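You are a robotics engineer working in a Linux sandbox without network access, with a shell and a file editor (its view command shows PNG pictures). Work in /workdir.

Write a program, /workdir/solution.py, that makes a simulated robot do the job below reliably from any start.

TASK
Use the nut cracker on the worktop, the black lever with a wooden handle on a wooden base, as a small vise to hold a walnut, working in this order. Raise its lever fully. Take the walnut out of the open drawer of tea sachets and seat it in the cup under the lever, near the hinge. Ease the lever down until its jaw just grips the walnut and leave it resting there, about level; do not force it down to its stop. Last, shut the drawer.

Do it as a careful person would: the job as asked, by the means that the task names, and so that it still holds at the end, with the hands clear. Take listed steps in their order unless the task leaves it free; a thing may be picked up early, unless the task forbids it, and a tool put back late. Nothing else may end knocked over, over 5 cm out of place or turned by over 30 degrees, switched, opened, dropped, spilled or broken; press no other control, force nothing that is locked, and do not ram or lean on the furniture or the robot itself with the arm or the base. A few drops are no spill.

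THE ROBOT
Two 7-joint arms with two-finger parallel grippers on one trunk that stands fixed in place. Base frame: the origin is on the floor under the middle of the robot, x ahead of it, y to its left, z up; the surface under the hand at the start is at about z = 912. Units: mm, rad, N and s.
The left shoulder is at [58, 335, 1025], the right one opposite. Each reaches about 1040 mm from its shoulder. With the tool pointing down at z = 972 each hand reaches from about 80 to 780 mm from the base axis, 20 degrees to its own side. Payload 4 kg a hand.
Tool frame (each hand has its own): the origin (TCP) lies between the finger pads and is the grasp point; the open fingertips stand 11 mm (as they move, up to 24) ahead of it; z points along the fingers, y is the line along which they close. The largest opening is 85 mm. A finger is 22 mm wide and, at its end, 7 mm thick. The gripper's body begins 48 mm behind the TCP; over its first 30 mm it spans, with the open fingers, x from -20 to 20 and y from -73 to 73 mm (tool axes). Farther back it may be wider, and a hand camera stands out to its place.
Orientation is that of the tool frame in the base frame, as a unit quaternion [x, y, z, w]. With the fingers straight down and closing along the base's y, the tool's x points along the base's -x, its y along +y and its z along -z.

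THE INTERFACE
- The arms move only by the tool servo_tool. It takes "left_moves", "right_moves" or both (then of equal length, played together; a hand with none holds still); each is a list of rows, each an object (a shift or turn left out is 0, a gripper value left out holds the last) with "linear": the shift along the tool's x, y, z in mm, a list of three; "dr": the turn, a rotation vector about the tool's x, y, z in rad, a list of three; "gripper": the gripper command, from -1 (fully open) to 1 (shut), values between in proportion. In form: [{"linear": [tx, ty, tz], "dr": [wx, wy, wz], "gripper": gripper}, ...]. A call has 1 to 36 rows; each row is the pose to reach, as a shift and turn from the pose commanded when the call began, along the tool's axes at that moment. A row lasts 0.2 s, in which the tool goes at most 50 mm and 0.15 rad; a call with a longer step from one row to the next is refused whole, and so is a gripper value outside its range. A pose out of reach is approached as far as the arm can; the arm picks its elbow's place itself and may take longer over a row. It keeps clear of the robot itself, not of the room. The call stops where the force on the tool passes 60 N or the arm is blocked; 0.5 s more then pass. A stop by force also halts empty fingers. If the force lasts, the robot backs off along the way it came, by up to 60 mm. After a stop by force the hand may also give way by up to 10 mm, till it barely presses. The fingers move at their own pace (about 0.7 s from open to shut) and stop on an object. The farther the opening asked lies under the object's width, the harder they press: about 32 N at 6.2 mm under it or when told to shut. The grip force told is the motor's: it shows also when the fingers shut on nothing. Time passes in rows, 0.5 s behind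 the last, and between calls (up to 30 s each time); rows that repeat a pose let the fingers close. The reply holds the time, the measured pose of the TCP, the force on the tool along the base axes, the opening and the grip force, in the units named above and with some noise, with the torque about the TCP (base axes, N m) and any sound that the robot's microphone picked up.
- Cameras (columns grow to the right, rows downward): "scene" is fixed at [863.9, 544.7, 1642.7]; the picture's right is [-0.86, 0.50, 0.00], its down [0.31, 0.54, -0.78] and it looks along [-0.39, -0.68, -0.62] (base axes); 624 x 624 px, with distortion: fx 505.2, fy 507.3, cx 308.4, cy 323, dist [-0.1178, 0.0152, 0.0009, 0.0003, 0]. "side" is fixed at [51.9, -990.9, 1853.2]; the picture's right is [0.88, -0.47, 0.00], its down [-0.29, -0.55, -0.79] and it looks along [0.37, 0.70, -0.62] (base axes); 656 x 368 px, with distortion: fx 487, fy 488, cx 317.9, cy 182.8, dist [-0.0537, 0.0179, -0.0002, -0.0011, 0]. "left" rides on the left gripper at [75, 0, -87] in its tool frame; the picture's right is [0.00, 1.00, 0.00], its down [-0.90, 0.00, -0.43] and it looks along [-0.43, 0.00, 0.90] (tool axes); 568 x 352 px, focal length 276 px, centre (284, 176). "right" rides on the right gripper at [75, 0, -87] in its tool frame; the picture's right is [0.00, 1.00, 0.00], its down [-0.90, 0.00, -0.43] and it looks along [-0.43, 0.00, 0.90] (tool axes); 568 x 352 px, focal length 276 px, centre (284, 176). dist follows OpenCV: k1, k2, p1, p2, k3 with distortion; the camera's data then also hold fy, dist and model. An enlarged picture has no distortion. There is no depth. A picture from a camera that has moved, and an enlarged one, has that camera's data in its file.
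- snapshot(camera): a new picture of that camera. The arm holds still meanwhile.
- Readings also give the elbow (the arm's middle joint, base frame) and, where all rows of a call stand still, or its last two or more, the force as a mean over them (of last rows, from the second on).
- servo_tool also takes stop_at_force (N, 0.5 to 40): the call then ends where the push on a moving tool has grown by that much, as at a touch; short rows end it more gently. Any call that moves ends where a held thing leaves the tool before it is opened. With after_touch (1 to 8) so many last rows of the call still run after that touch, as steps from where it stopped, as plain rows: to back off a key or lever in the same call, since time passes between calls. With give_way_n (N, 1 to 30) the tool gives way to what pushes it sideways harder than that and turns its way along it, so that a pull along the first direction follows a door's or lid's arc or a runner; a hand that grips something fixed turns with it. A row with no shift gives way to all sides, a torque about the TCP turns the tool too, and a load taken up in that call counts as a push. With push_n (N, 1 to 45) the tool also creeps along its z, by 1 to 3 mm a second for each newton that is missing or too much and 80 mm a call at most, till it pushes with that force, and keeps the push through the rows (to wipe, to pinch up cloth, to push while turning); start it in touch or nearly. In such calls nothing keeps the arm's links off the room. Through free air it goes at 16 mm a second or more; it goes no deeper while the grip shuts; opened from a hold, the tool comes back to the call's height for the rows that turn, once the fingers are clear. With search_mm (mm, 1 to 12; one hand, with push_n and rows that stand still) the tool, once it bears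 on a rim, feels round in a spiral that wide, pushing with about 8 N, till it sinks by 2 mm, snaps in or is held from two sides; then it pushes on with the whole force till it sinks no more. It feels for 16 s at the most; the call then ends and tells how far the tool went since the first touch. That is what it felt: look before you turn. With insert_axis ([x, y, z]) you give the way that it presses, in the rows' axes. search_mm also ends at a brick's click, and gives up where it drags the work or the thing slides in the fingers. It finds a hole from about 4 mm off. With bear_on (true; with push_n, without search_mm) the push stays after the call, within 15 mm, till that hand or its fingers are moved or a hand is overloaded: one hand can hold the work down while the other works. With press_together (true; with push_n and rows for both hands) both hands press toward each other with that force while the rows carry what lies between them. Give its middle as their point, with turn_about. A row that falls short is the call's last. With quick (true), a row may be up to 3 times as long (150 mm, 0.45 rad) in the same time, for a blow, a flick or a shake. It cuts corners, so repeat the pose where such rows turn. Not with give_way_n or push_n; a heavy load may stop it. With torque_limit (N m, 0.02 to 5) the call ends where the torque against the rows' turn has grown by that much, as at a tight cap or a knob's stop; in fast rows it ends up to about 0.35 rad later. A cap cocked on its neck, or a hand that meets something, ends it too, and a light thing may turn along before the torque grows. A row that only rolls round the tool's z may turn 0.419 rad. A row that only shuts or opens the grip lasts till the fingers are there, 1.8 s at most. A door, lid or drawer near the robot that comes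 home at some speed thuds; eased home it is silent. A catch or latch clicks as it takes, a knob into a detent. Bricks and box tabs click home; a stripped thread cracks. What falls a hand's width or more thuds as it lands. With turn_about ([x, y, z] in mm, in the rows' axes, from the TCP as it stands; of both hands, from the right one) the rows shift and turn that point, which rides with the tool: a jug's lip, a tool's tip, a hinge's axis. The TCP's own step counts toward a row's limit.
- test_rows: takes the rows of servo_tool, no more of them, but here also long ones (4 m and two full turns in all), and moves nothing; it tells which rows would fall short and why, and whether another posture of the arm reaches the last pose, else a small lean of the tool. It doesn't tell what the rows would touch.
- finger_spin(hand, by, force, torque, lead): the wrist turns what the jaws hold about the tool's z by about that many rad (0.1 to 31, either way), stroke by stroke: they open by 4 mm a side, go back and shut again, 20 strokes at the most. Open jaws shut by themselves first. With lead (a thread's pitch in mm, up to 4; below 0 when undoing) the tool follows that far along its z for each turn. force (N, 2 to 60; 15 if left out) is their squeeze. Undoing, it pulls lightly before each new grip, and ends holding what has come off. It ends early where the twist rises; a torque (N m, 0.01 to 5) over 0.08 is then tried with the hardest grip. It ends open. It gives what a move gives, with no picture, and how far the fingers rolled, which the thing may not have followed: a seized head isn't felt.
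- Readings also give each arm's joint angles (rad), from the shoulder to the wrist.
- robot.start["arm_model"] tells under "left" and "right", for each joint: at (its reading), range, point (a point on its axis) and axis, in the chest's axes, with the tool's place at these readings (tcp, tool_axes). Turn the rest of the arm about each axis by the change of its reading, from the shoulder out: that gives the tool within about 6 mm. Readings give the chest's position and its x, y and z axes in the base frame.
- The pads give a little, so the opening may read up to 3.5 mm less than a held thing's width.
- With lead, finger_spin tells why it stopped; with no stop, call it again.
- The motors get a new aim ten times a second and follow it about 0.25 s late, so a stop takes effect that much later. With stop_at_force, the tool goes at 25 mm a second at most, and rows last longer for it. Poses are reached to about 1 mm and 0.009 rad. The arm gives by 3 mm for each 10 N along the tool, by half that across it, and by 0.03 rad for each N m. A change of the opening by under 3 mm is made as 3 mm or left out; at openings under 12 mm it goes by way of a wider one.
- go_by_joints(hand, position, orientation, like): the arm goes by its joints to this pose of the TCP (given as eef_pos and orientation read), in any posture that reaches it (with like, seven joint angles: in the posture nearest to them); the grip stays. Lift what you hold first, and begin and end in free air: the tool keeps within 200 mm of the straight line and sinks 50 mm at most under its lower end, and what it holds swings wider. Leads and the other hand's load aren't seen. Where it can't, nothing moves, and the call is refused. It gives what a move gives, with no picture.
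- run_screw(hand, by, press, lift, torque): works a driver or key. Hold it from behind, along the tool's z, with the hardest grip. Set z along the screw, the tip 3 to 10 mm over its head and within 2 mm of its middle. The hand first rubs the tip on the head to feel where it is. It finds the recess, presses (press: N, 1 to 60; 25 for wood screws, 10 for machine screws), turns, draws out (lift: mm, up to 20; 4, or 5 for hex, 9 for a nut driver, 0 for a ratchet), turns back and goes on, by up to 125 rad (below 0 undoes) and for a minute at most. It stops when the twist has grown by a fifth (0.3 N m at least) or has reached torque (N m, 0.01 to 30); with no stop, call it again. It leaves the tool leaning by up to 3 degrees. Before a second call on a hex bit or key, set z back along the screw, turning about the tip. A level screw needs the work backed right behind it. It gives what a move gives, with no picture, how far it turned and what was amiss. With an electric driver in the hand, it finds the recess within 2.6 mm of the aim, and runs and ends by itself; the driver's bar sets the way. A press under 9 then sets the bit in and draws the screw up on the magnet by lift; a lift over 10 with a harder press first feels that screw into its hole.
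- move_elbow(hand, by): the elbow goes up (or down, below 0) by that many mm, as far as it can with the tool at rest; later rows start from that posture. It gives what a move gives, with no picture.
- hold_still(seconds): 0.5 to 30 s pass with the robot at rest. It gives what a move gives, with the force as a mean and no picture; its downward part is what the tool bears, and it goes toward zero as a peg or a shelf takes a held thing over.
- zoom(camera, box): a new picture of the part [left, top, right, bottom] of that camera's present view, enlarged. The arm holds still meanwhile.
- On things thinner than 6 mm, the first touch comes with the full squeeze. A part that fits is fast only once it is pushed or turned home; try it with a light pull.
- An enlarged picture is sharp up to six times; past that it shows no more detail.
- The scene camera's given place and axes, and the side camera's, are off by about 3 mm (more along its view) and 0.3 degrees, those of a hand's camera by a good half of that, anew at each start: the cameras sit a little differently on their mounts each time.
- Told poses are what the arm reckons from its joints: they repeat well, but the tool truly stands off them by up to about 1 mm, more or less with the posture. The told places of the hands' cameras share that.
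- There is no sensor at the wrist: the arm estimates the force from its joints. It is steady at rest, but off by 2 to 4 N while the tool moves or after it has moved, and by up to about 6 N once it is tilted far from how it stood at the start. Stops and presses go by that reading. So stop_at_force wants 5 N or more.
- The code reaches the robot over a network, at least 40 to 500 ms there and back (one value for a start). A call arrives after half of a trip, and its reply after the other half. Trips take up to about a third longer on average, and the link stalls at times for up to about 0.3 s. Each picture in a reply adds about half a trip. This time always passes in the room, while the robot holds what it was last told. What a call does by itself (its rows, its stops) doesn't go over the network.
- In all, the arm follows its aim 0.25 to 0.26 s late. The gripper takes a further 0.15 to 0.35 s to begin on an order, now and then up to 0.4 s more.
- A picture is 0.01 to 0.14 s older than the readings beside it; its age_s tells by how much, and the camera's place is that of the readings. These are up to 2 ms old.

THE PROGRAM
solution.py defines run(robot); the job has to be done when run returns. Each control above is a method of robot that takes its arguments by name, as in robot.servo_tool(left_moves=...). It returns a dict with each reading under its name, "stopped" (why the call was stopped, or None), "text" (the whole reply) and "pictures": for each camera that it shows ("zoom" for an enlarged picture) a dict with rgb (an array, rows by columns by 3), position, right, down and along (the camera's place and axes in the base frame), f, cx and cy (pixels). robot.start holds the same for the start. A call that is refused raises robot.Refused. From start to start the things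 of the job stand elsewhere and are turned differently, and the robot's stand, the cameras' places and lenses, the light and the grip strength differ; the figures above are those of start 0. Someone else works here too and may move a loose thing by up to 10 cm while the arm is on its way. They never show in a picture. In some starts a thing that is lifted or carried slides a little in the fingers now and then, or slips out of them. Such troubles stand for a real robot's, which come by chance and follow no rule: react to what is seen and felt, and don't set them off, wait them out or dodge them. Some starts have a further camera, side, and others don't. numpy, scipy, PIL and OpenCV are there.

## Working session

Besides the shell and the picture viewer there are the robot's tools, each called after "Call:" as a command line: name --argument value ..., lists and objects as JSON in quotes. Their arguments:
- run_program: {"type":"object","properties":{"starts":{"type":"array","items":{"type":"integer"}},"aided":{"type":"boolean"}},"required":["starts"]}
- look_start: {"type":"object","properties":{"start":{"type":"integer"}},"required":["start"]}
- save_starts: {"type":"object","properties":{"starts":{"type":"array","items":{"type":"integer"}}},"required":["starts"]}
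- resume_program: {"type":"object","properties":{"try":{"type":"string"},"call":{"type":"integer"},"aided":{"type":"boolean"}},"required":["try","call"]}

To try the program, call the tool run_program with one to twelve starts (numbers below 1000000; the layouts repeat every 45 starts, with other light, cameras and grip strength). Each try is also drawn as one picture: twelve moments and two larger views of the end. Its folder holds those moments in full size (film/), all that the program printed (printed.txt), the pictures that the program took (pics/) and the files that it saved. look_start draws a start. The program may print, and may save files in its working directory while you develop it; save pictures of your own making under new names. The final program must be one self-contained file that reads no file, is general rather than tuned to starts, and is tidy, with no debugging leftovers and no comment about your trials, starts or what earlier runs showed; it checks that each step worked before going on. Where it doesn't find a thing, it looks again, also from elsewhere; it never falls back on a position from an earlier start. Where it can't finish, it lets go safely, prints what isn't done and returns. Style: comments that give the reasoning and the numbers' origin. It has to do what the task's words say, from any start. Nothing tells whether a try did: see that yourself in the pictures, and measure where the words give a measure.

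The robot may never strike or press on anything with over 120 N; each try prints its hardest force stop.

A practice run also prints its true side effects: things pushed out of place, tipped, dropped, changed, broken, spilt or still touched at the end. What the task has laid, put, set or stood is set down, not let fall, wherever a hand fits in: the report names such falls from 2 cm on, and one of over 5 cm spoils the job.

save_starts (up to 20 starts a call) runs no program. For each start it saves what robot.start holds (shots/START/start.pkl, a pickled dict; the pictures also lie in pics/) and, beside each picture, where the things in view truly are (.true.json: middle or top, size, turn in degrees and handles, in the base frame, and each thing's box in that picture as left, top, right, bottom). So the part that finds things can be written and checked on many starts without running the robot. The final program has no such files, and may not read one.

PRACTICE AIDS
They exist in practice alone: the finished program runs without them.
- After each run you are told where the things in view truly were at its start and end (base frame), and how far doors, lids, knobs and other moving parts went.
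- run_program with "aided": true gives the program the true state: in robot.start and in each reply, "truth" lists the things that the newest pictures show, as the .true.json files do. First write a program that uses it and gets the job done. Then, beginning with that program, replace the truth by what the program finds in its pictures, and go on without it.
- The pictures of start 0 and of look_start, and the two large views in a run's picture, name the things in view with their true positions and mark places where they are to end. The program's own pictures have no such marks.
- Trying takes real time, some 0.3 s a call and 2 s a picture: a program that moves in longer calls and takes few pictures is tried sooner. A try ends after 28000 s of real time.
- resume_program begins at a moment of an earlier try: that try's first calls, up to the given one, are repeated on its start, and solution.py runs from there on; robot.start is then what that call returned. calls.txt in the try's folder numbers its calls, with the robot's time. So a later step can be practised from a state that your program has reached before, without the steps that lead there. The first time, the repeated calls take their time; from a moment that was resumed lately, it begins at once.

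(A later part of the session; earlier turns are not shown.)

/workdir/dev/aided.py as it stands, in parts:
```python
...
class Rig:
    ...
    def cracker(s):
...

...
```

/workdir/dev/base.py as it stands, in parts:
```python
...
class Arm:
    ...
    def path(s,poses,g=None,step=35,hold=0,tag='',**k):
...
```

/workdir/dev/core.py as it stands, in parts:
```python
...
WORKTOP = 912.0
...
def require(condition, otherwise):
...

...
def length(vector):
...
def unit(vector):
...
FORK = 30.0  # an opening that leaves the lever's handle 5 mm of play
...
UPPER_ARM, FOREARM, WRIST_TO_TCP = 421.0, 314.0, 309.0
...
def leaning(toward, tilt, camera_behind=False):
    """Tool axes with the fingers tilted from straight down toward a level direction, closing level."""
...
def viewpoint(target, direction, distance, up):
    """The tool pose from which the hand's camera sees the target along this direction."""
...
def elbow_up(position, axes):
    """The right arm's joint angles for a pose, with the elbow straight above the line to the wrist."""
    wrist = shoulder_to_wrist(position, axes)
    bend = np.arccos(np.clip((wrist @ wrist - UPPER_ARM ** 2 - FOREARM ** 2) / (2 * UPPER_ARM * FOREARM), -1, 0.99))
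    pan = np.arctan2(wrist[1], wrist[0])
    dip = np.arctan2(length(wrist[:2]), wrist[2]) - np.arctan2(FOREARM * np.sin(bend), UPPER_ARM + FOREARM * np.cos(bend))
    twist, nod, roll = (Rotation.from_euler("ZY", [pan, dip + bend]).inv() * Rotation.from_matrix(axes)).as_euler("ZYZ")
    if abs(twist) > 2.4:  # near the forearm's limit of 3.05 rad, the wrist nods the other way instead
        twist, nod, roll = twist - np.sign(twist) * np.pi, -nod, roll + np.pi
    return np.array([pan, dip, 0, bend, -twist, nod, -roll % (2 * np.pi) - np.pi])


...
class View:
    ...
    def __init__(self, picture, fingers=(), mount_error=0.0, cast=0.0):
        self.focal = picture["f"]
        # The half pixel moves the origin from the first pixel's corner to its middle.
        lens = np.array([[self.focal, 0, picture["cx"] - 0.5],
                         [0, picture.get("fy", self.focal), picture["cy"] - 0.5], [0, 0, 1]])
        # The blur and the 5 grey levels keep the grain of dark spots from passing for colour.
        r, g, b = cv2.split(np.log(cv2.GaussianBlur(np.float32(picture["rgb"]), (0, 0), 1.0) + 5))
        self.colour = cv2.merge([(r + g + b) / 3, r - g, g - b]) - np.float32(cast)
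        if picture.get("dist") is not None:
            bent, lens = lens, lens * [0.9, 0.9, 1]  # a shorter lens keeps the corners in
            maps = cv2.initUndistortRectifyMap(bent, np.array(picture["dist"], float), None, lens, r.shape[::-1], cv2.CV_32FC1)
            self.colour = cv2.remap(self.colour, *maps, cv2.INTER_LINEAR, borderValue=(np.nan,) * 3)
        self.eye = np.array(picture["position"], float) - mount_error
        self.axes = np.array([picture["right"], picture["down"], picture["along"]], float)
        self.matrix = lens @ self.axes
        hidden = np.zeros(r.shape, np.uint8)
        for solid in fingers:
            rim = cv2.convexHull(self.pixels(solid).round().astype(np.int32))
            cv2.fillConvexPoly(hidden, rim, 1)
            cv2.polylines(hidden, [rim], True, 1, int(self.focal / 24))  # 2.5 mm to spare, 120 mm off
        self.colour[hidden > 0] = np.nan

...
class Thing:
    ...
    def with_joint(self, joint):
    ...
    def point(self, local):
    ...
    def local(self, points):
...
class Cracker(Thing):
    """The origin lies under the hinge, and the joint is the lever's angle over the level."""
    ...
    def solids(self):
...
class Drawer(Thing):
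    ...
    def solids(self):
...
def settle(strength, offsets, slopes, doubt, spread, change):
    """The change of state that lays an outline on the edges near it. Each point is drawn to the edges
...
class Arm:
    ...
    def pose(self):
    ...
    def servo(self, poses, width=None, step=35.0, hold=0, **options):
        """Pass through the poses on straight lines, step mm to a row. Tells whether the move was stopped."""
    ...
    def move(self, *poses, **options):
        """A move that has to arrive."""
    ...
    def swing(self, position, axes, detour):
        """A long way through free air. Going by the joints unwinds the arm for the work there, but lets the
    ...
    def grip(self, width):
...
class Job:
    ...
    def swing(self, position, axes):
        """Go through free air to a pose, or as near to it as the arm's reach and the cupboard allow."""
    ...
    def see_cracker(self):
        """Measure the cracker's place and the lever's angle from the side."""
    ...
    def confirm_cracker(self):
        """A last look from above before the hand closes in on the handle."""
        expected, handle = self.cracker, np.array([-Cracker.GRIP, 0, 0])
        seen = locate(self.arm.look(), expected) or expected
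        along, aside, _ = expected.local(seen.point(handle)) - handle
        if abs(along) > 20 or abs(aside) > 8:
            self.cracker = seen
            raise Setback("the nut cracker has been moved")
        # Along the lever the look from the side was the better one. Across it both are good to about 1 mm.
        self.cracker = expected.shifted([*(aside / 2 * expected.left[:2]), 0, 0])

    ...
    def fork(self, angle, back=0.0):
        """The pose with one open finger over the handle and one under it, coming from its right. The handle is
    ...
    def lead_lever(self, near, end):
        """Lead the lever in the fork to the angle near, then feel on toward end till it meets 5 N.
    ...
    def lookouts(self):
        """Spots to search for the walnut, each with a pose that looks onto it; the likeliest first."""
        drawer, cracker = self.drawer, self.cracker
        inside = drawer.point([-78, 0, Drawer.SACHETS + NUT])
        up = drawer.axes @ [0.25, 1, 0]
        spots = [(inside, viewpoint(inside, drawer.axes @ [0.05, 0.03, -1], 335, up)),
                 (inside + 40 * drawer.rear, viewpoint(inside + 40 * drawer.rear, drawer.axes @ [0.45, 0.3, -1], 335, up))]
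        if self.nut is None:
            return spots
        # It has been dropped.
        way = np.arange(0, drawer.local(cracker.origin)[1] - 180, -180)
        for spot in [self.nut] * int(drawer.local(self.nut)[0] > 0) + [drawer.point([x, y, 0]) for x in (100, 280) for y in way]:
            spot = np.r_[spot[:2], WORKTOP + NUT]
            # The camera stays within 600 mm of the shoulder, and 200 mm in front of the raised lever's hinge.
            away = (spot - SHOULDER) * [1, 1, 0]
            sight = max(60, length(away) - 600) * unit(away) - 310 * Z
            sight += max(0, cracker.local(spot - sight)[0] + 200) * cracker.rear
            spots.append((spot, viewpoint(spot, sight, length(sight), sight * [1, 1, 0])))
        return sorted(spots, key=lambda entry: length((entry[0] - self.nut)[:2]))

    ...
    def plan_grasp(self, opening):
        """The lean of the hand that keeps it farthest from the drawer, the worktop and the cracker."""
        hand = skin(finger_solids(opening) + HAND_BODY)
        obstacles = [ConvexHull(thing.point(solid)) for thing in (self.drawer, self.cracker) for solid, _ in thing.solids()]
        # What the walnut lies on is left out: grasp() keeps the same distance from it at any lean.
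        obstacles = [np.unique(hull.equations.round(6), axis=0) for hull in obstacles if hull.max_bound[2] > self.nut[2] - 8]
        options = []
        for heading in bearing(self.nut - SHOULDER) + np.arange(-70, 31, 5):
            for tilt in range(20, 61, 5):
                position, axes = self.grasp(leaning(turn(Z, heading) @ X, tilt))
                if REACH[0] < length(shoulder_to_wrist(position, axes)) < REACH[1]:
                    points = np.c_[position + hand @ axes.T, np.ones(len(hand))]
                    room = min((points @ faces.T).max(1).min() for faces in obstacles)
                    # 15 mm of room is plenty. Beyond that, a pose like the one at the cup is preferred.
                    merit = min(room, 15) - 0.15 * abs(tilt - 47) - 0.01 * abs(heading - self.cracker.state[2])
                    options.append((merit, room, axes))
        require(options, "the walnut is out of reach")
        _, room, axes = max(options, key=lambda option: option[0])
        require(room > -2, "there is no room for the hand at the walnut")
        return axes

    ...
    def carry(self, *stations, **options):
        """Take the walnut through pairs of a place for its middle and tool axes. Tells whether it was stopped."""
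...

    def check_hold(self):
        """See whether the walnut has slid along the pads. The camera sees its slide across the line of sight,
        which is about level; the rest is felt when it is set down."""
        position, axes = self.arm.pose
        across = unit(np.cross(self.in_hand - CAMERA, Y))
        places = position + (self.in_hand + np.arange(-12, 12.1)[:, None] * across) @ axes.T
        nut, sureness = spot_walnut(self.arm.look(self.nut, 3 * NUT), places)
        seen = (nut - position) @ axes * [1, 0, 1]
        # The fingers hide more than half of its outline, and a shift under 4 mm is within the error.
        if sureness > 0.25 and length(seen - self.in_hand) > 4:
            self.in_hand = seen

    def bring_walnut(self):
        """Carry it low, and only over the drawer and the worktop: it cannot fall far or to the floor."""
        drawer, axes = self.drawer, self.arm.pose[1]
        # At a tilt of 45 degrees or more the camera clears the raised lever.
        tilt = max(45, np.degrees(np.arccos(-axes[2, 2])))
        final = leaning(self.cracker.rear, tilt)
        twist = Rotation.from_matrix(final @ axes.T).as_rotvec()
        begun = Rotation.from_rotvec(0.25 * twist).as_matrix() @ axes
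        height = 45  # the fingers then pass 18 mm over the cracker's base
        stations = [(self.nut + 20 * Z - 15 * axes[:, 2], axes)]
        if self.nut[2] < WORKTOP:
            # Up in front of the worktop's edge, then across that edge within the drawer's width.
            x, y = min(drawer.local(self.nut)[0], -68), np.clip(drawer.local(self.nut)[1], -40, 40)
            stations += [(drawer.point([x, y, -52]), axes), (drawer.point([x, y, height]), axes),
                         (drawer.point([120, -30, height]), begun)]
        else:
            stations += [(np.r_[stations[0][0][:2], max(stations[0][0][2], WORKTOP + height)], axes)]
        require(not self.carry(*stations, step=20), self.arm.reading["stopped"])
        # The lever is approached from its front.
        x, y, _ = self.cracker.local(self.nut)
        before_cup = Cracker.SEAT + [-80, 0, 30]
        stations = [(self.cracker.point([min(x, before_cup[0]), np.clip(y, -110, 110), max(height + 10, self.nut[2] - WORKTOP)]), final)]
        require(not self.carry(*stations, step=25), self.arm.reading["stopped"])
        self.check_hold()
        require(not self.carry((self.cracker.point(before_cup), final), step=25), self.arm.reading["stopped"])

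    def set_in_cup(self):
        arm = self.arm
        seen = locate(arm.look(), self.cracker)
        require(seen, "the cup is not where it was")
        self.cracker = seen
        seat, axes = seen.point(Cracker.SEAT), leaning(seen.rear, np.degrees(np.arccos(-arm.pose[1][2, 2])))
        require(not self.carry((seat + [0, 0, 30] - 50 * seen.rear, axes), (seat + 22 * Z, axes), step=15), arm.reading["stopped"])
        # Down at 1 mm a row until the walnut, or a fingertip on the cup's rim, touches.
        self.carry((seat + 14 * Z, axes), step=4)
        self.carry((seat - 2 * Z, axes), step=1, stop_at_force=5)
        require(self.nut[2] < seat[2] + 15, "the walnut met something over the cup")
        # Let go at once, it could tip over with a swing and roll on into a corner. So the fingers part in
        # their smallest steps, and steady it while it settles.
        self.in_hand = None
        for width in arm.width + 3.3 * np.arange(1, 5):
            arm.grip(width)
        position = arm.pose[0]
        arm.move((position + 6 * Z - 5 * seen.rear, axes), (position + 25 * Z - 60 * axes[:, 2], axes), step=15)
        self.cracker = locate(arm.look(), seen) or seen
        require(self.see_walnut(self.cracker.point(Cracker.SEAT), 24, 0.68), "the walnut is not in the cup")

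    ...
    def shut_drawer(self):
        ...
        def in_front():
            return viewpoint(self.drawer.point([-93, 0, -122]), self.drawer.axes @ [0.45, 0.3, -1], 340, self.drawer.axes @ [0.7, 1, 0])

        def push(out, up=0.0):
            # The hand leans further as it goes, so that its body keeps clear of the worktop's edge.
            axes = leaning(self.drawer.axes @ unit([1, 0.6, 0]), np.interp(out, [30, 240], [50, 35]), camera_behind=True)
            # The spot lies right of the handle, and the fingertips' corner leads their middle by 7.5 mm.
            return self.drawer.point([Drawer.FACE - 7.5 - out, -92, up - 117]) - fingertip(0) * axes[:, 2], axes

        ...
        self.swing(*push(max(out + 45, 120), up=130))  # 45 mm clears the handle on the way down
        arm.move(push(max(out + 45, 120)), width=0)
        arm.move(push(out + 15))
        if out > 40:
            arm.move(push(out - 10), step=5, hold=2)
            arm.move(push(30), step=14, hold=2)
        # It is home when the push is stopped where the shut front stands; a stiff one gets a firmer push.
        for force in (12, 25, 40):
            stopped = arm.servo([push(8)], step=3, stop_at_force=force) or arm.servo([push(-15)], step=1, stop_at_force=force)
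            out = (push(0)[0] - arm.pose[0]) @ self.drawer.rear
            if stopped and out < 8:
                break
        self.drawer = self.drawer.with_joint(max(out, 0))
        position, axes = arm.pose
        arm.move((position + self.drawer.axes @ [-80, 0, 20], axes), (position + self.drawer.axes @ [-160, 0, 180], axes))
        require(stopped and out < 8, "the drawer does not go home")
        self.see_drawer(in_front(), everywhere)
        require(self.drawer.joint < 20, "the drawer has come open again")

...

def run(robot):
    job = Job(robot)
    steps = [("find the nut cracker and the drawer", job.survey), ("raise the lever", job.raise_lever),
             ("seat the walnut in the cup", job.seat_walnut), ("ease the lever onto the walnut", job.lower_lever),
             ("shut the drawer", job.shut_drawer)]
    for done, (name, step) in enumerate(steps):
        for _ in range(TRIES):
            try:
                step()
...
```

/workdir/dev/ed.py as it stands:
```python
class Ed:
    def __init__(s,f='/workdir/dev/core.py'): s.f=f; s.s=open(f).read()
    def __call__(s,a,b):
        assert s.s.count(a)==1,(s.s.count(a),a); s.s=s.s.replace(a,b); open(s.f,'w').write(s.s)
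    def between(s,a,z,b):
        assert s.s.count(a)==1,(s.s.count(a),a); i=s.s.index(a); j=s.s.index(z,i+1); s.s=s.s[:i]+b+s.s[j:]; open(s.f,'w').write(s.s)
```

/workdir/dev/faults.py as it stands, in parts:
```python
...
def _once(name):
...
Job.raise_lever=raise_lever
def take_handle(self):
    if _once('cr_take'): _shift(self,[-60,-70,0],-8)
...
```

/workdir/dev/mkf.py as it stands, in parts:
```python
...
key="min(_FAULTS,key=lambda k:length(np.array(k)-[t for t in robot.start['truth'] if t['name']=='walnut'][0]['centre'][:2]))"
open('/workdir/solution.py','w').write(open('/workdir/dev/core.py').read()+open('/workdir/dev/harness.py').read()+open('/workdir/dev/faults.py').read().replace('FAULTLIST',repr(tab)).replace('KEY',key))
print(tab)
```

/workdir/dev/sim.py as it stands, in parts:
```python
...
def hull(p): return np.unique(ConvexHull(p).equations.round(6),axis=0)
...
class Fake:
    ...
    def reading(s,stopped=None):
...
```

```bash
cd /workdir; python3 dev/t10.py 026; for s in 11 17 14; do echo == $s; grep -E "^se (raise|lower)_lever.lead_lever|nut cracker" runs/026_start$s/out.txt | sed 's/ q\[[^]]*\]//' | cut -c1-120 | tail -26; done
```

```text
026_start10  | set_in (0,-3) t0 y-63 c(0,0) | lower_ (0,-3) t0 y-63 c(0,0) | lead_l (0,-2) t1 y-63 c(-1,-1) -0.4
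026_start11  | set_in (-2,0) t0 y-51 c(0,0) | lower_ (-2,0) t0 y-51 c(0,0) | lead_l (-6,-5) t32 y-52 c(0,0) 1.6
026_start14  | set_in (5,1) t44 y54 c(0,0) | lower_ (5,1) t44 y54 c(0,0) | lead_l (8,-6) t75 y52 c(0,0) -1.8
026_start17  | set_in (-7,-7) t42 y-54 c(0,0) | lower_ (-7,-7) t42 y-54 c(0,0) | lead_l (-7,-7) t42 y-54 c(0,0) 0.7
026_start44  | set_in (0,1) t0 y-20 c(0,0) | lower_ (0,1) t0 y-20 c(0,0) | lead_l (0,1) t0 y-20 c(0,0) -0.4
026_start7  | set_in (3,0) t0 y50 c(0,0) | lower_ (3,0) t0 y50 c(0,0) | lead_l (3,0) t0 y49 c(0,0) -0.4
== 11
    nut cracker 721 253 h-44.6 j-6.0 sup0.89 err -0.8 0.6 h0.4 j-0.0 (true -6.0)
    nut cracker 722 251 h-45.0 j-6.1 sup0.86 err 0.4 -1.3 h0.0 j-0.1 (true -6.0)
    nut cracker 721 253 h-44.6 j-6.1 sup0.89 err -1.4 1.0 h0.4 j-0.1 (true -6.0)
    nut cracker 722 251 h-44.5 j30.0 sup0.93 err -0.2 -0.3 h0.1 j-0.2 (true 30.2)
se raise_lever.lead_lever t97 p[586 180 1086] F[-0 4 1] w42.6  
se raise_lever.lead_lever t99 p[572 246 1064] F[0 3 -0] w42.6  
se raise_lever.lead_lever t100 p[572 246 1064] F[2 3 -1] w30.4  
se raise_lever.lead_lever t108 p[677 245 1144] F[-1 4 1] w30.8  
se raise_lever.lead_lever t116 p[697 247 1148] F[-2 2 0] w30.8 stopped in row 35 (right hand): the force on the tool cha
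se raise_lever.lead_lever t117 p[693 246 1148] F[0 4 1] w30.4  
se raise_lever.lead_lever t119 p[692 176 1148] F[1 3 2] w30.4  
    nut cracker 725 252 h-44.6 j79.8 sup0.90 err 0.9 -0.2 h-0.0 j-0.2 (true 80.0)
    nut cracker 726 252 h-44.5 j79.8 sup0.88 err 1.5 0.2 h0.1 j-0.2 (true 80.0)
    nut cracker 725 252 h-44.6 j79.8 sup0.87 err 0.5 0.1 h-0.0 j-0.2 (true 80.0)
    nut cracker 725 252 h-44.6 j79.7 sup0.87 err 1.1 -0.0 h-0.0 j-0.3 (true 80.0)
se lower_lever.lead_lever t200 p[695 177 1148] F[1 4 2] w41.4  
se lower_lever.lead_lever t202 p[694 246 1147] F[-1 5 1] w41.4  
se lower_lever.lead_lever t203 p[694 246 1147] F[-1 5 2] w29.6  
se lower_lever.lead_lever t211 p[552 241 1005] F[-0 4 0] w29.6  
se lower_lever.lead_lever t216 p[551 241 982] F[1 5 2] w30.0 stopped in row 25 (right hand): the force on the tool chang
se lower_lever.lead_lever t217 p[550 239 986] F[0 4 0] w29.6  
se lower_lever.lead_lever t219 p[551 181 1026] F[1 3 -0] w29.6  
    nut cracker 725 251 h-44.6 j1.2 sup0.83 err 0.6 -0.3 h-0.0 j-0.4 (true 1.6)
== 17
    nut cracker 875 200 h-45.1 j-6.0 sup0.91 err -1.4 -0.1 h-0.1 j-0.0 (true -6.0)
    nut cracker 875 200 h-45.4 j-6.4 sup0.86 err -0.6 -0.4 h-0.4 j-0.4 (true -6.0)
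    nut cracker 875 200 h-45.0 j-6.4 sup0.93 err -1.0 -0.1 h-0.0 j-0.4 (true -6.0)
    nut cracker 874 200 h-45.4 j30.6 sup0.93 err -0.9 -0.3 h0.1 j0.0 (true 30.6)
se raise_lever.lead_lever t94 p[737 131 1088] F[-1 0 -2] w42.4  
se raise_lever.lead_lever t96 p[724 196 1065] F[-3 0 -1] w42.4  
se raise_lever.lead_lever t97 p[724 196 1066] F[-3 1 -1] w30.4  
se raise_lever.lead_lever t104 p[829 195 1144] F[-2 1 -1] w30.4  
se raise_lever.lead_lever t112 p[848 195 1149] F[-2 1 -1] w30.4 stopped in row 35 (right hand): the force on the tool ch
se raise_lever.lead_lever t113 p[844 195 1148] F[-0 0 0] w30.4  
se raise_lever.lead_lever t115 p[843 125 1147] F[-0 -0 -1] w30.4  
    nut cracker 875 200 h-45.4 j80.3 sup0.85 err -0.8 -0.5 h0.0 j0.3 (true 80.0)
    nut cracker 876 200 h-45.5 j80.3 sup0.90 err 0.3 -1.2 h-0.1 j0.3 (true 80.0)
    nut cracker 875 200 h-45.1 j80.3 sup0.82 err -0.4 -1.2 h0.3 j0.3 (true 80.0)
    nut cracker 875 200 h-45.4 j80.3 sup0.84 err -0.3 -0.7 h0.0 j0.3 (true 80.0)
se lower_lever.lead_lever t197 p[845 125 1147] F[1 -0 -1] w42.4  
se lower_lever.lead_lever t199 p[845 195 1146] F[-1 0 0] w42.4  
se lower_lever.lead_lever t200 p[846 195 1147] F[-0 1 0] w30.4  
se lower_lever.lead_lever t208 p[703 192 1005] F[-4 3 -1] w30.4  
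se lower_lever.lead_lever t212 p[700 191 985] F[0 1 0] w30.0 stopped in row 19 (right hand): the force on the tool chang
se lower_lever.lead_lever t213 p[701 190 988] F[-1 -1 -1] w30.4  
se lower_lever.lead_lever t215 p[702 133 1028] F[0 0 -2] w30.0  
    nut cracker 875 200 h-45.5 j0.2 sup0.82 err -0.5 -0.8 h-0.1 j-0.5 (true 0.7)
== 14
    nut cracker 774 201 h-44.9 j-6.0 sup0.87 err 0.7 0.6 h0.1 j-0.0 (true -6.0)
    nut cracker 773 200 h-45.2 j-6.6 sup0.87 err 0.2 0.2 h-0.2 j-0.6 (true -6.0)
    nut cracker 773 201 h-44.8 j-6.6 sup0.89 err 0.5 0.8 h0.2 j-0.6 (true -6.0)
    nut cracker 772 200 h-45.0 j30.5 sup0.94 err -0.0 -0.9 h-0.0 j-0.1 (true 30.6)
se raise_lever.lead_lever t124 p[635 130 1087] F[-1 1 -1] w42.5  
se raise_lever.lead_lever t125 p[623 195 1065] F[0 -0 -1] w42.5  
se raise_lever.lead_lever t127 p[623 195 1065] F[0 1 -1] w30.2  
se raise_lever.lead_lever t135 p[727 196 1144] F[-0 -0 -1] w30.2  
se raise_lever.lead_lever t142 p[747 195 1148] F[-4 1 -0] w31.3  
se raise_lever.lead_lever t144 p[745 194 1149] F[-0 0 -0] w30.2  
se raise_lever.lead_lever t146 p[742 126 1147] F[-0 0 -0] w30.2  
    nut cracker 774 200 h-44.9 j80.0 sup0.89 err 0.2 -0.6 h0.1 j0.0 (true 80.0)
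    nut cracker 775 200 h-45.4 j80.0 sup0.82 err 1.4 -0.4 h-0.4 j0.0 (true 80.0)
    nut cracker 774 200 h-45.1 j80.0 sup0.80 err 0.5 -0.6 h-0.1 j0.0 (true 80.0)
    nut cracker 774 200 h-45.0 j80.0 sup0.87 err 0.3 -0.4 h0.0 j-0.0 (true 80.0)
se lower_lever.lead_lever t236 p[743 126 1148] F[-1 0 -1] w42.5  
se lower_lever.lead_lever t238 p[743 195 1147] F[-1 -1 -0] w42.5  
se lower_lever.lead_lever t239 p[743 195 1147] F[-1 -1 -0] w30.2  
se lower_lever.lead_lever t247 p[601 190 1005] F[-1 -0 -1] w30.2  
se lower_lever.lead_lever t255 p[599 191 971] F[-0 1 2] w31.0 stopped in row 33 (right hand): the force on the tool chan
se lower_lever.lead_lever t256 p[599 189 975] F[1 1 -1] w30.2  
se lower_lever.lead_lever t258 p[597 132 1016] F[-0 -0 -1] w30.2  
    nut cracker 774 200 h-45.2 j-2.2 sup0.86 err 0.1 -0.4 h-0.2 j-0.4 (true -1.8)
```

```bash
cd /workdir; cat > /tmp/e4.py <<'EOF'
import sys; sys.path.insert(0,'/workdir/dev')
from ed import Ed
rep=Ed()
rep('''        # Low down, the hand dips and reaches less far past the handle: the lower finger clears the base by 7 mm.
''','''        # Low down, the hand dips and reaches less far past the handle, to keep the lower finger off the base.
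''')
rep.between('    def lead_lever(self, near, end):','    def raise_lever','''    def lead_lever(self, near, end):
        """Lead the lever in the fork to the angle near, then feel on toward end till it meets 5 N."""
        arm, angle = self.arm, self.cracker.joint
        self.swing(*self.fork(angle, 130))
        arm.move(self.fork(angle, 70), width=FORK + 12)
        arm.move(self.fork(angle), step=20)
        arm.grip(FORK)
        # The last quarter goes slowly, and the rest after it lets the force reading settle.
        angles = np.interp(np.arange(1, 33), [0, 18, 32], [angle, (angle + 3 * near) / 4, near])
        arm.move(*map(self.fork, angles), hold=3)
        angles, row = np.linspace(near, end, 36), 0
        for _ in range(4):
            # All in one call, since each call measures the force from its own beginning.
            arm.servo(map(self.fork, angles[row + 1:]), stop_at_force=5)
            row = np.argmin([length(self.fork(angle)[0] - arm.pose[0]) for angle in angles])
            if row > 11:  # the force reading wanders by up to 4 N, so a stop in the first third does not count
                break
        # The fork is now ahead of the handle by the play and the fingers' give.
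        self.cracker = self.cracker.with_joint(angles[row] + LAG * np.sign(near - end))
        arm.move(self.fork(self.cracker.joint), width=FORK + 10, hold=2)
        arm.move(self.fork(self.cracker.joint, 70), step=10)
        self.see_cracker()

''')
rep('''        self.lead_lever(top - 5, top + 2)
''','''        self.lead_lever(top - 5, top + LAG)
''')
rep('''        # At 8 degrees the jaw is still 6 mm over the walnut.
        touched = self.lead_lever(8, Cracker.TRAVEL[0])
        require(touched, "the jaw met no walnut")
''','''        # At 8 degrees the jaw is still 6 mm over the walnut. With no walnut there, the lever would end at -6.
        self.lead_lever(8, Cracker.TRAVEL[0] - LAG)
''')
rep('''FORK = 30.0  # an opening that leaves the lever's handle 5 mm of play
''','''FORK = 30.0  # an opening that leaves the lever's handle 5 mm of play
LAG = 2.0  # the angle by which the lever trails that fork under 5 N: half is play, half is the fingers' give
''')
rep('''        # The fork is now ahead of the handle by the play and the fingers' give.
''','')
EOF
python3 /tmp/e4.py; awk 'length>120{print FILENAME": "FNR": "length}' dev/core.py; python3 -m pyflakes dev/core.py 2>&1 | head; sed -i "s/def take_handle(self):/def take_handle(self):/" dev/faults.py; grep -n "lift_handle\|_take" dev/faults.py
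```

```text
dev/core.py: 143: 122
dev/core.py: 180: 127
dev/core.py: 798: 123
dev/core.py: 803: 129
dev/core.py: 835: 124
dev/core.py: 837: 125
dev/core.py: 916: 137
dev/core.py: 927: 131
dev/core.py: 962: 136
dev/core.py: 966: 121
dev/core.py: 981: 126
dev/core.py: 987: 122
python3.13: No module named pyflakes
5:_carry,_confirm,_seew,_pick,_set,_take,_raise=Job.carry,Job.confirm_cracker,Job.see_walnut,Job.pick_walnut,Job.set_in_cup,Job.lift_handle,Job.raise_lever
28:    if _once('cr_take'): _shift(self,[-60,-70,0],-8)
29:    return _take(self)
30:Job.lift_handle=take_handle
```

```bash
cd /workdir; cat > /tmp/e5.py <<'EOF'
import sys; sys.path.insert(0,'/workdir/dev')
from ed import Ed
rep=Ed()
rep.between('        # The last quarter goes slowly, and the rest','        self.cracker = self.cracker.with_joint(angles[row]','''        # The last quarter of the way goes slowly.
        arm.move(*map(self.fork, np.interp(np.arange(1, 33), [0, 18, 32], [angle, (angle + 3 * near) / 4, near])))
        angles = np.linspace(near, end, 36)  # as many as fit in one call, which measures force from its beginning
        for _ in range(3):
            arm.move(self.fork(near), hold=2)
            arm.servo(map(self.fork, angles[1:]), stop_at_force=5)
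            row = np.argmin([length(self.fork(angle)[0] - arm.pose[0]) for angle in angles])
            if row > 11:  # the force reading wanders by up to 4 N, so a stop in the first third does not count
                break
''')
rep("the look from the side was the better one","the look from the side is the better one")
rep('''    dip = np.arctan2(length(wrist[:2]), wrist[2]) - np.arctan2(FOREARM * np.sin(bend), UPPER_ARM + FOREARM * np.cos(bend))
    twist, nod, roll = (Rotation.from_euler("ZY", [pan, dip + bend]).inv() * Rotation.from_matrix(axes)).as_euler("ZYZ")
''','''    dip = np.arctan2(length(wrist[:2]), wrist[2]) - np.angle(UPPER_ARM + FOREARM * np.exp(1j * bend))
    forearm = Rotation.from_euler("ZY", [pan, dip + bend])
    twist, nod, roll = (forearm.inv() * Rotation.from_matrix(axes)).as_euler("ZYZ")
''')
rep('''            maps = cv2.initUndistortRectifyMap(bent, np.array(picture["dist"], float), None, lens, r.shape[::-1], cv2.CV_32FC1)
''','''            distortion = np.array(picture["dist"], float)
            maps = cv2.initUndistortRectifyMap(bent, distortion, None, lens, r.shape[::-1], cv2.CV_32FC1)
''')
rep('''        up = drawer.axes @ [0.25, 1, 0]
        spots = [(inside, viewpoint(inside, drawer.axes @ [0.05, 0.03, -1], 335, up)),
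                 (inside + 40 * drawer.rear, viewpoint(inside + 40 * drawer.rear, drawer.axes @ [0.45, 0.3, -1], 335, up))]
''','''        # Straight down into the drawer, then slantwise to see under the worktop's edge.
        spots = [(spot, viewpoint(spot, drawer.axes @ sight, 335, drawer.axes @ [0.25, 1, 0]))
                 for spot, sight in ((inside, [0.05, 0.03, -1]), (inside + 40 * drawer.rear, [0.45, 0.3, -1]))]
''')
rep('''        # It has been dropped.
        way = np.arange(0, drawer.local(cracker.origin)[1] - 180, -180)
        for spot in [self.nut] * int(drawer.local(self.nut)[0] > 0) + [drawer.point([x, y, 0]) for x in (100, 280) for y in way]:
''','''        # Once it has been seen, it may also have been dropped on the worktop, anywhere on the way to the cracker.
        way = np.arange(0, drawer.local(cracker.origin)[1] - 180, -180)
        last_seen = [self.nut] if drawer.local(self.nut)[0] > 0 else []
        for spot in last_seen + [drawer.point([x, y, 0]) for x in (100, 280) for y in way]:
''')
rep('''        obstacles = [ConvexHull(thing.point(solid)) for thing in (self.drawer, self.cracker) for solid, _ in thing.solids()]
''','''        hulls = [ConvexHull(thing.point(solid)) for thing in (self.drawer, self.cracker) for solid, _ in thing.solids()]
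''')
rep('''        obstacles = [np.unique(hull.equations.round(6), axis=0) for hull in obstacles if hull.max_bound[2] > self.nut[2] - 8]
''','''        hulls = [hull for hull in hulls if hull.max_bound[2] > self.nut[2] - 8]
        obstacles = [np.unique(hull.equations.round(6), axis=0) for hull in hulls]
''')
rep('''    def check_hold(self):''','''    def carry_freely(self, *stations, step):
        """A carry that has to arrive."""
        require(not self.carry(*stations, step=step), self.arm.reading["stopped"])

    def check_hold(self):''')
rep('''        require(not self.carry(*stations, step=20), self.arm.reading["stopped"])
''','''        self.carry_freely(*stations, step=20)
''')
rep('''        stations = [(self.cracker.point([min(x, before_cup[0]), np.clip(y, -110, 110), max(height + 10, self.nut[2] - WORKTOP)]), final)]
        require(not self.carry(*stations, step=25), self.arm.reading["stopped"])
        self.check_hold()
        require(not self.carry((self.cracker.point(before_cup), final), step=25), self.arm.reading["stopped"])
''','''        alongside = [min(x, before_cup[0]), np.clip(y, -110, 110), max(height + 10, self.nut[2] - WORKTOP)]
        self.carry_freely((self.cracker.point(alongside), final), step=25)
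        self.check_hold()
        self.carry_freely((self.cracker.point(before_cup), final), step=25)
''')
rep('''        require(not self.carry((seat + [0, 0, 30] - 50 * seen.rear, axes), (seat + 22 * Z, axes), step=15), arm.reading["stopped"])
''','''        self.carry_freely((seat + 30 * Z - 50 * seen.rear, axes), (seat + 22 * Z, axes), step=15)
''')
rep('''            return viewpoint(self.drawer.point([-93, 0, -122]), self.drawer.axes @ [0.45, 0.3, -1], 340, self.drawer.axes @ [0.7, 1, 0])
''','''            axes = self.drawer.axes
            return viewpoint(self.drawer.point([-93, 0, -122]), axes @ [0.45, 0.3, -1], 340, axes @ [0.7, 1, 0])
''')
rep('''            axes = leaning(self.drawer.axes @ unit([1, 0.6, 0]), np.interp(out, [30, 240], [50, 35]), camera_behind=True)
''','''            tilt = np.interp(out, [30, 240], [50, 35])
            axes = leaning(self.drawer.axes @ unit([1, 0.6, 0]), tilt, camera_behind=True)
''')
rep('''            stopped = arm.servo([push(8)], step=3, stop_at_force=force) or arm.servo([push(-15)], step=1, stop_at_force=force)
''','''            stopped = (arm.servo([push(8)], step=3, stop_at_force=force)
                       or arm.servo([push(-15)], step=1, stop_at_force=force))
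''')
rep('''        arm.move((position + self.drawer.axes @ [-80, 0, 20], axes), (position + self.drawer.axes @ [-160, 0, 180], axes))
''','''        arm.move(*[(position + self.drawer.axes @ away, axes) for away in ([-80, 0, 20], [-160, 0, 180])])
''')
EOF
python3 /tmp/e5.py; awk 'length>120{print FILENAME": "FNR": "length}' dev/core.py
python3 - <<'EOF'
import re
s=open('/workdir/dev/faults.py').read()
s=s.replace("def run(robot):","""_seatw=Job.seat_walnut
def seat_walnut(self):
    if _once('skip_nut'): return
    return _seatw(self)
Job.seat_walnut=seat_walnut
def run(robot):""")
open('/workdir/dev/faults.py','w').write(s)
EOF
python3 dev/mkf.py 1:drop_high 4:drop_front 5:drop_base 2:skip_nut 6:drop_top 9:drop_mid
```

```text
{(741, 218): 'drop_high', (752, 124): 'drop_front', (761, 206): 'drop_base', (689, 178): 'skip_nut', (735, 126): 'drop_top', (707, 153): 'drop_mid'}
```

Call:
run_program --starts '[1,4,5,2,6,9]' --aided true

```text
start 1: the program ran to its end; ended at 357 s after 177 calls; force stops 0; side effects: none; picture: runs/027_start1/film.png
truly, at the start (base frame, mm): nut cracker lever middle [654.0, -176.0, 961.0], turned to -6.0 degrees (shut -6.0, open 80.0); walnut middle [741.0, 218.0, 766.0], turned 113.0 degrees; nut cracker cup top [718.0, -240.0, 935.0], turned -135.0 degrees; toaster drawer middle [705.0, 138.0, 771.0], slid to 250.0 (shut 0.0, open 340.0); dishwasher cancel button middle [346.0, -296.0, 806.0], slid to -0.0 (shut 0.0, open 2.0); dishwasher start button middle [300.0, -342.0, 806.0], slid to -0.0 (shut 0.0, open 2.0); dishwasher quick button middle [402.0, -240.0, 806.0], slid to -0.0 (shut 0.0, open 2.0); dishwasher normal button middle [431.0, -211.0, 806.0], slid to -0.0 (shut 0.0, open 2.0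); dishwasher heavy button middle [459.0, -183.0, 806.0], slid to -0.0 (shut 0.0, open 2.0); nut cracker middle [669.0, -191.0, 950.0], turned -135.0 degrees; lemon middle [645.0, -549.0, 935.0], turned -133.0 degrees
truly, at the end (base frame, mm): nut cracker lever middle [653.0, -177.0, 976.0], turned to 0.3 degrees (shut -6.0, open 80.0); walnut middle [714.0, -244.0, 952.0], turned -27.0 degrees; nut cracker cup top [717.0, -241.0, 935.0], turned -135.0 degrees; toaster drawer middle [882.0, -38.0, 771.0], slid to -0.0 (shut 0.0, open 340.0); tea sachet middle [754.0, -12.0, 749.0], turned -132.0 degrees; tea sachet middle [805.0, 39.0, 749.0], turned -135.0 degrees; tea sachet middle [854.0, 91.0, 749.0], turned -134.0 degrees; nut cracker middle [668.0, -192.0, 950.0], turned -135.0 degrees; dishwasher heavy button middle [459.0, -183.0, 806.0], slid to -0.0 (shut 0.0, open 2.0); tea sachet middle [811.0, -70.0, 749.0], turned -131.0 degrees; dishwasher normal button middle [431.0, -211.0, 806.0], slid to -0.0 (shut 0.0, open 2.0)
truly, parts that move: nut cracker lever turns from -6 (shut) to 80 (open) degrees: -6 at the start, -6 to 80 on the way, 0.3 at the end; toaster drawer slides from 0 (shut) to 340 (open) mm: 250 at the start, -0 to 250 on the way, -0 at the end; dishwasher cancel button slides from 0 (shut) to 2 (open) mm: -0 at the start, -0 to -0 on the way, -0 at the end; dishwasher start button slides from 0 (shut) to 2 (open) mm: -0 at the start, -0 to -0 on the way, -0 at the end; dishwasher quick button slides from 0 (shut) to 2 (open) mm: -0 at the start, -0 to -0 on the way, -0 at the end; dishwasher normal button slides from 0 (shut) to 2 (open) mm: -0 at the start, -0 to -0 on the way, -0 at the end; dishwasher heavy button slides from 0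 (shut) to 2 (open) mm: -0 at the start, -0 to -0 on the way, -0 at the end; browning dial turns from 0 (shut) to 180 (open) degrees: 90 at the start, 90 to 90 on the way, 90 at the end
INJECT drop_high
Could not seat the walnut in the cup at this attempt: the walnut slipped out of the fingers.
Done: the lever rests on the walnut at -0.2 degrees, and the drawer is shut.

start 4: the program ran to its end; ended at 303 s after 145 calls; force stops 0; side effects: none; picture: runs/027_start4/film.png
truly, at the start (base frame, mm): nut cracker lever middle [534.0, -322.0, 961.0], turned to -6.0 degrees (shut -6.0, open 80.0); walnut middle [752.0, 124.0, 766.0], turned -133.0 degrees; nut cracker cup top [598.0, -386.0, 935.0], turned -135.0 degrees; toaster drawer middle [705.0, 68.0, 771.0], slid to 250.0 (shut 0.0, open 340.0); tea sachet middle [576.0, 96.0, 749.0], turned -132.0 degrees; tea sachet middle [627.0, 147.0, 749.0], turned -135.0 degrees; nut cracker middle [548.0, -336.0, 950.0], turned -135.0 degrees; tea sachet middle [676.0, 199.0, 749.0], turned -134.0 degrees; tea sachet middle [632.0, 38.0, 749.0], turned -131.0 degrees
truly, at the end (base frame, mm): nut cracker lever middle [533.0, -321.0, 974.0], turned to -0.3 degrees (shut -6.0, open 80.0); walnut middle [595.0, -382.0, 951.0], turned 155.0 degrees; nut cracker cup top [598.0, -386.0, 935.0], turned -135.0 degrees; toaster drawer middle [882.0, -109.0, 771.0], slid to -0.0 (shut 0.0, open 340.0); tea sachet middle [755.0, -83.0, 749.0], turned -132.0 degrees; tea sachet middle [807.0, -32.0, 749.0], turned -135.0 degrees; tea sachet middle [856.0, 19.0, 749.0], turned -134.0 degrees; tea sachet middle [812.0, -142.0, 749.0], turned -131.0 degrees
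truly, parts that move: nut cracker lever turns from -6 (shut) to 80 (open) degrees: -6 at the start, -6 to 80 on the way, -0.3 at the end; toaster drawer slides from 0 (shut) to 340 (open) mm: 250 at the start, -0 to 250 on the way, -0 at the end; dishwasher quick button slides from 0 (shut) to 2 (open) mm: -0 at the start, -0 to -0 on the way, -0 at the end; dishwasher normal button slides from 0 (shut) to 2 (open) mm: -0 at the start, -0 to -0 on the way, -0 at the end; dishwasher cancel button slides from 0 (shut) to 2 (open) mm: -0 at the start, -0 to -0 on the way, -0 at the end; dishwasher start button slides from 0 (shut) to 2 (open) mm: -0 at the start, -0 to -0 on the way, -0 at the end; browning dial turns from 0 (shut) to 180 (open) degrees: 90 at the start, 90 to 90 on the way, 90 at the end; toaster cancel button slides from 0 (shut) to 2 (open) mm: -0 at the start, -0 to -0 on the way, -0 at the end
INJECT drop_front
Could not seat the walnut in the cup at this attempt: the walnut slipped out of the fingers.
Done: the lever rests on the walnut at -0.5 degrees, and the drawer is shut.

start 5: the program ran to its end; ended at 680 s after 380 calls; force stops 0; side effects: none; picture: runs/027_start5/film.png
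truly, at the start (base frame, mm): nut cracker lever middle [609.0, -326.0, 961.0], turned to -6.0 degrees (shut -6.0, open 80.0); walnut middle [761.0, 206.0, 766.0], turned -111.0 degrees; nut cracker cup top [673.0, -390.0, 935.0], turned -135.0 degrees; toaster drawer middle [705.0, 138.0, 771.0], slid to 250.0 (shut 0.0, open 340.0)
truly, at the end (base frame, mm): nut cracker lever middle [689.0, -407.0, 1108.0], turned to 80.0 degrees (shut -6.0, open 80.0); walnut middle [623.0, -597.0, 926.0], turned -47.0 degrees; nut cracker cup top [675.0, -392.0, 935.0], turned -135.0 degrees; toaster drawer middle [705.0, 138.0, 771.0], slid to 250.0 (shut 0.0, open 340.0); nut cracker middle [625.0, -342.0, 950.0], turned -135.0 degrees; lemon middle [600.0, -699.0, 935.0], turned -133.0 degrees; plate easel middle [830.0, -446.0, 1346.0], turned -165.0 degrees; dishwasher quick button middle [402.0, -240.0, 806.0], slid to -0.0 (shut 0.0, open 2.0); toaster cancel button middle [873.0, -240.0, 957.0], slid to -0.0 (shut 0.0, open 2.0); dishwasher normal button middle [431.0, -211.0, 806.0], slid to -0.0 (shut 0.0, open 2.0); dishwasher heavy button middle [459.0, -183.0, 806.0], slid to -0.0 (shut 0.0, open 2.0); dishwasher cancel button middle [346.0, -296.0, 806.0], slid to -0.0 (shut 0.0, open 2.0); browning dial middle [871.0, -209.0, 954.0], turned to 90.0 degrees (shut 0.0, open 180.0); painted plate middle [826.0, -430.0, 1374.0], turned -165.0 degrees; toaster lever middle [969.0, -235.0, 1029.0], slid to -0.0 (shut 0.0, open 62.0)
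truly, parts that move: nut cracker lever turns from -6 (shut) to 80 (open) degrees: -6 at the start, -6 to 80 on the way, 80 at the end; toaster drawer slides from 0 (shut) to 340 (open) mm: 250 at the start, 250 to 250 on the way, 250 at the end; dishwasher quick button slides from 0 (shut) to 2 (open) mm: -0 at the start, -0 to -0 on the way, -0 at the end; dishwasher cancel button slides from 0 (shut) to 2 (open) mm: -0 at the start, -0 to -0 on the way, -0 at the end; dishwasher normal button slides from 0 (shut) to 2 (open) mm: -0 at the start, -0 to -0 on the way, -0 at the end; dishwasher heavy button slides from 0 (shut) to 2 (open) mm: -0 at the start, -0 to -0 on the way, -0 at the end; dishwasher start button slides from 0 (shut) to 2 (open) mm: -0 at the start, -0 to -0 on the way, -0 at the end; browning dial turns from 0 (shut) to 180 (open) degrees: 90 at the start, 90 to 90 on the way, 90 at the end
INJECT drop_base
Could not seat the walnut in the cup at this attempt: the walnut slipped out of the fingers.
Could not seat the walnut in the cup at this attempt: the walnut is no longer there.
Could not seat the walnut in the cup at this attempt: the walnut is no longer there.
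Could not seat the walnut in the cup at this attempt: the walnut is no longer there.
Could not seat the walnut in the cup at this attempt: the walnut is no longer there.
Not done: seat the walnut in the cup; ease the lever onto the walnut; shut the drawer.

start 2: the program ran to its end; ended at 432 s after 202 calls; force stops 0; side effects: none; picture: runs/027_start2/film.png
truly, at the start (base frame, mm): nut cracker lever middle [632.0, -198.0, 961.0], turned to -6.0 degrees (shut -6.0, open 80.0); walnut middle [689.0, 178.0, 766.0], turned 133.0 degrees; nut cracker cup top [697.0, -262.0, 935.0], turned -135.0 degrees; toaster drawer middle [705.0, 138.0, 771.0], slid to 250.0 (shut 0.0, open 340.0); dishwasher cancel button middle [346.0, -296.0, 806.0], slid to -0.0 (shut 0.0, open 2.0); dishwasher start button middle [300.0, -342.0, 806.0], slid to -0.0 (shut 0.0, open 2.0); dishwasher quick button middle [402.0, -240.0, 806.0], slid to -0.0 (shut 0.0, open 2.0); dishwasher normal button middle [431.0, -211.0, 806.0], slid to -0.0 (shut 0.0, open 2.0); nut cracker middle [647.0, -212.0, 950.0], turned -135.0 degrees; dishwasher heavy button middle [459.0, -183.0, 806.0], slid to -0.0 (shut 0.0, open 2.0); lemon middle [623.0, -571.0, 935.0], turned -133.0 degrees
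truly, at the end (base frame, mm): nut cracker lever middle [637.0, -196.0, 974.0], turned to -0.4 degrees (shut -6.0, open 80.0); walnut middle [699.0, -261.0, 951.0], turned 71.0 degrees; nut cracker cup top [701.0, -261.0, 935.0], turned -135.0 degrees; toaster drawer middle [882.0, -38.0, 771.0], slid to -0.0 (shut 0.0, open 340.0); tea sachet middle [765.0, -22.0, 749.0], turned -132.0 degrees; tea sachet middle [814.0, 31.0, 749.0], turned -135.0 degrees; tea sachet middle [863.0, 83.0, 749.0], turned -134.0 degrees; nut cracker middle [652.0, -211.0, 950.0], turned -135.0 degrees; tea sachet middle [819.0, -78.0, 749.0], turned -131.0 degrees
truly, parts that move: nut cracker lever turns from -6 (shut) to 80 (open) degrees: -6 at the start, -6 to 80 on the way, -0.4 at the end; toaster drawer slides from 0 (shut) to 340 (open) mm: 250 at the start, -0 to 250 on the way, -0 at the end; dishwasher cancel button slides from 0 (shut) to 2 (open) mm: -0 at the start, -0 to -0 on the way, -0 at the end; dishwasher start button slides from 0 (shut) to 2 (open) mm: -0 at the start, -0 to -0 on the way, -0 at the end; dishwasher quick button slides from 0 (shut) to 2 (open) mm: -0 at the start, -0 to -0 on the way, -0 at the end; dishwasher normal button slides from 0 (shut) to 2 (open) mm: -0 at the start, -0 to -0 on the way, -0 at the end; dishwasher heavy button slides from 0 (shut) to 2 (open) mm: -0 at the start, -0 to -0 on the way, -0 at the end; browning dial turns from 0 (shut) to 180 (open) degrees: 90 at the start, 90 to 90 on the way, 90 at the end
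INJECT skip_nut
Could not ease the lever onto the walnut at this attempt: the lever rests at -6 degrees.
Done: the lever rests on the walnut at -0.2 degrees, and the drawer is shut.

start 6: the program ran to its end; ended at 314 s after 148 calls; force stops 0; side effects: none; picture: runs/027_start6/film.png
truly, at the start (base frame, mm): nut cracker lever middle [647.0, -183.0, 961.0], turned to -6.0 degrees (shut -6.0, open 80.0); walnut middle [735.0, 126.0, 766.0], turned -97.0 degrees; nut cracker cup top [711.0, -247.0, 935.0], turned -135.0 degrees; toaster drawer middle [705.0, 138.0, 771.0], slid to 250.0 (shut 0.0, open 340.0)
truly, at the end (base frame, mm): nut cracker lever middle [648.0, -182.0, 967.0], turned to -3.4 degrees (shut -6.0, open 80.0); walnut middle [714.0, -248.0, 950.0], turned -84.0 degrees; nut cracker cup top [713.0, -247.0, 935.0], turned -135.0 degrees; toaster drawer middle [882.0, -38.0, 771.0], slid to -0.0 (shut 0.0, open 340.0); tea sachet middle [762.0, -19.0, 749.0], turned -132.0 degrees; tea sachet middle [813.0, 32.0, 749.0], turned -135.0 degrees; tea sachet middle [863.0, 83.0, 749.0], turned -134.0 degrees; nut cracker middle [663.0, -197.0, 950.0], turned -135.0 degrees; dishwasher heavy button middle [459.0, -183.0, 806.0], slid to -0.0 (shut 0.0, open 2.0); dishwasher normal button middle [431.0, -211.0, 806.0], slid to -0.0 (shut 0.0, open 2.0)
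truly, parts that move: nut cracker lever turns from -6 (shut) to 80 (open) degrees: -6 at the start, -6 to 80 on the way, -3.4 at the end; toaster drawer slides from 0 (shut) to 340 (open) mm: 250 at the start, -0 to 250 on the way, -0 at the end; dishwasher normal button slides from 0 (shut) to 2 (open) mm: -0 at the start, -0 to -0 on the way, -0 at the end; dishwasher heavy button slides from 0 (shut) to 2 (open) mm: -0 at the start, -0 to -0 on the way, -0 at the end; dishwasher quick button slides from 0 (shut) to 2 (open) mm: -0 at the start, -0 to -0 on the way, -0 at the end; dishwasher cancel button slides from 0 (shut) to 2 (open) mm: -0 at the start, -0 to -0 on the way, -0 at the end; browning dial turns from 0 (shut) to 180 (open) degrees: 90 at the start, 90 to 90 on the way, 90 at the end; toaster cancel button slides from 0 (shut) to 2 (open) mm: -0 at the start, -0 to -0 on the way, -0 at the end
INJECT drop_top
Could not seat the walnut in the cup at this attempt: the walnut slipped out of the fingers.
Done: the lever rests on the walnut at -3.4 degrees, and the drawer is shut.

start 9: the program ran to its end; ended at 332 s after 143 calls; force stops 0; side effects: none; picture: runs/027_start9/film.png
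truly, at the start (base frame, mm): nut cracker lever middle [649.0, -366.0, 961.0], turned to -6.0 degrees (shut -6.0, open 80.0); walnut middle [707.0, 153.0, 766.0], turned 81.0 degrees; nut cracker cup top [713.0, -430.0, 935.0], turned -135.0 degrees; toaster drawer middle [705.0, 138.0, 771.0], slid to 250.0 (shut 0.0, open 340.0)
truly, at the end (base frame, mm): nut cracker lever middle [649.0, -365.0, 967.0], turned to -3.3 degrees (shut -6.0, open 80.0); walnut middle [713.0, -432.0, 950.0], turned -47.0 degrees; nut cracker cup top [713.0, -430.0, 935.0], turned -135.0 degrees; toaster drawer middle [882.0, -38.0, 771.0], slid to -0.0 (shut 0.0, open 340.0); tea sachet middle [763.0, -21.0, 749.0], turned -132.0 degrees; tea sachet middle [814.0, 30.0, 749.0], turned -135.0 degrees; tea sachet middle [863.0, 82.0, 749.0], turned -134.0 degrees; tea sachet middle [820.0, -79.0, 749.0], turned -131.0 degrees
truly, parts that move: nut cracker lever turns from -6 (shut) to 80 (open) degrees: -6 at the start, -6 to 80 on the way, -3.3 at the end; toaster drawer slides from 0 (shut) to 340 (open) mm: 250 at the start, -0 to 250 on the way, -0 at the end; dishwasher quick button slides from 0 (shut) to 2 (open) mm: -0 at the start, -0 to -0 on the way, -0 at the end; dishwasher cancel button slides from 0 (shut) to 2 (open) mm: -0 at the start, -0 to -0 on the way, -0 at the end; dishwasher normal button slides from 0 (shut) to 2 (open) mm: -0 at the start, -0 to -0 on the way, -0 at the end; dishwasher start button slides from 0 (shut) to 2 (open) mm: -0 at the start, -0 to -0 on the way, -0 at the end; dishwasher heavy button slides from 0 (shut) to 2 (open) mm: -0 at the start, -0 to -0 on the way, -0 at the end; toaster cancel button slides from 0 (shut) to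 2 (open) mm: -0 at the start, -0 to -0 on the way, -0 at the end
INJECT drop_mid
Could not seat the walnut in the cup at this attempt: the walnut slipped out of the fingers.
Done: the lever rests on the walnut at -3.7 degrees, and the drawer is shut.
```

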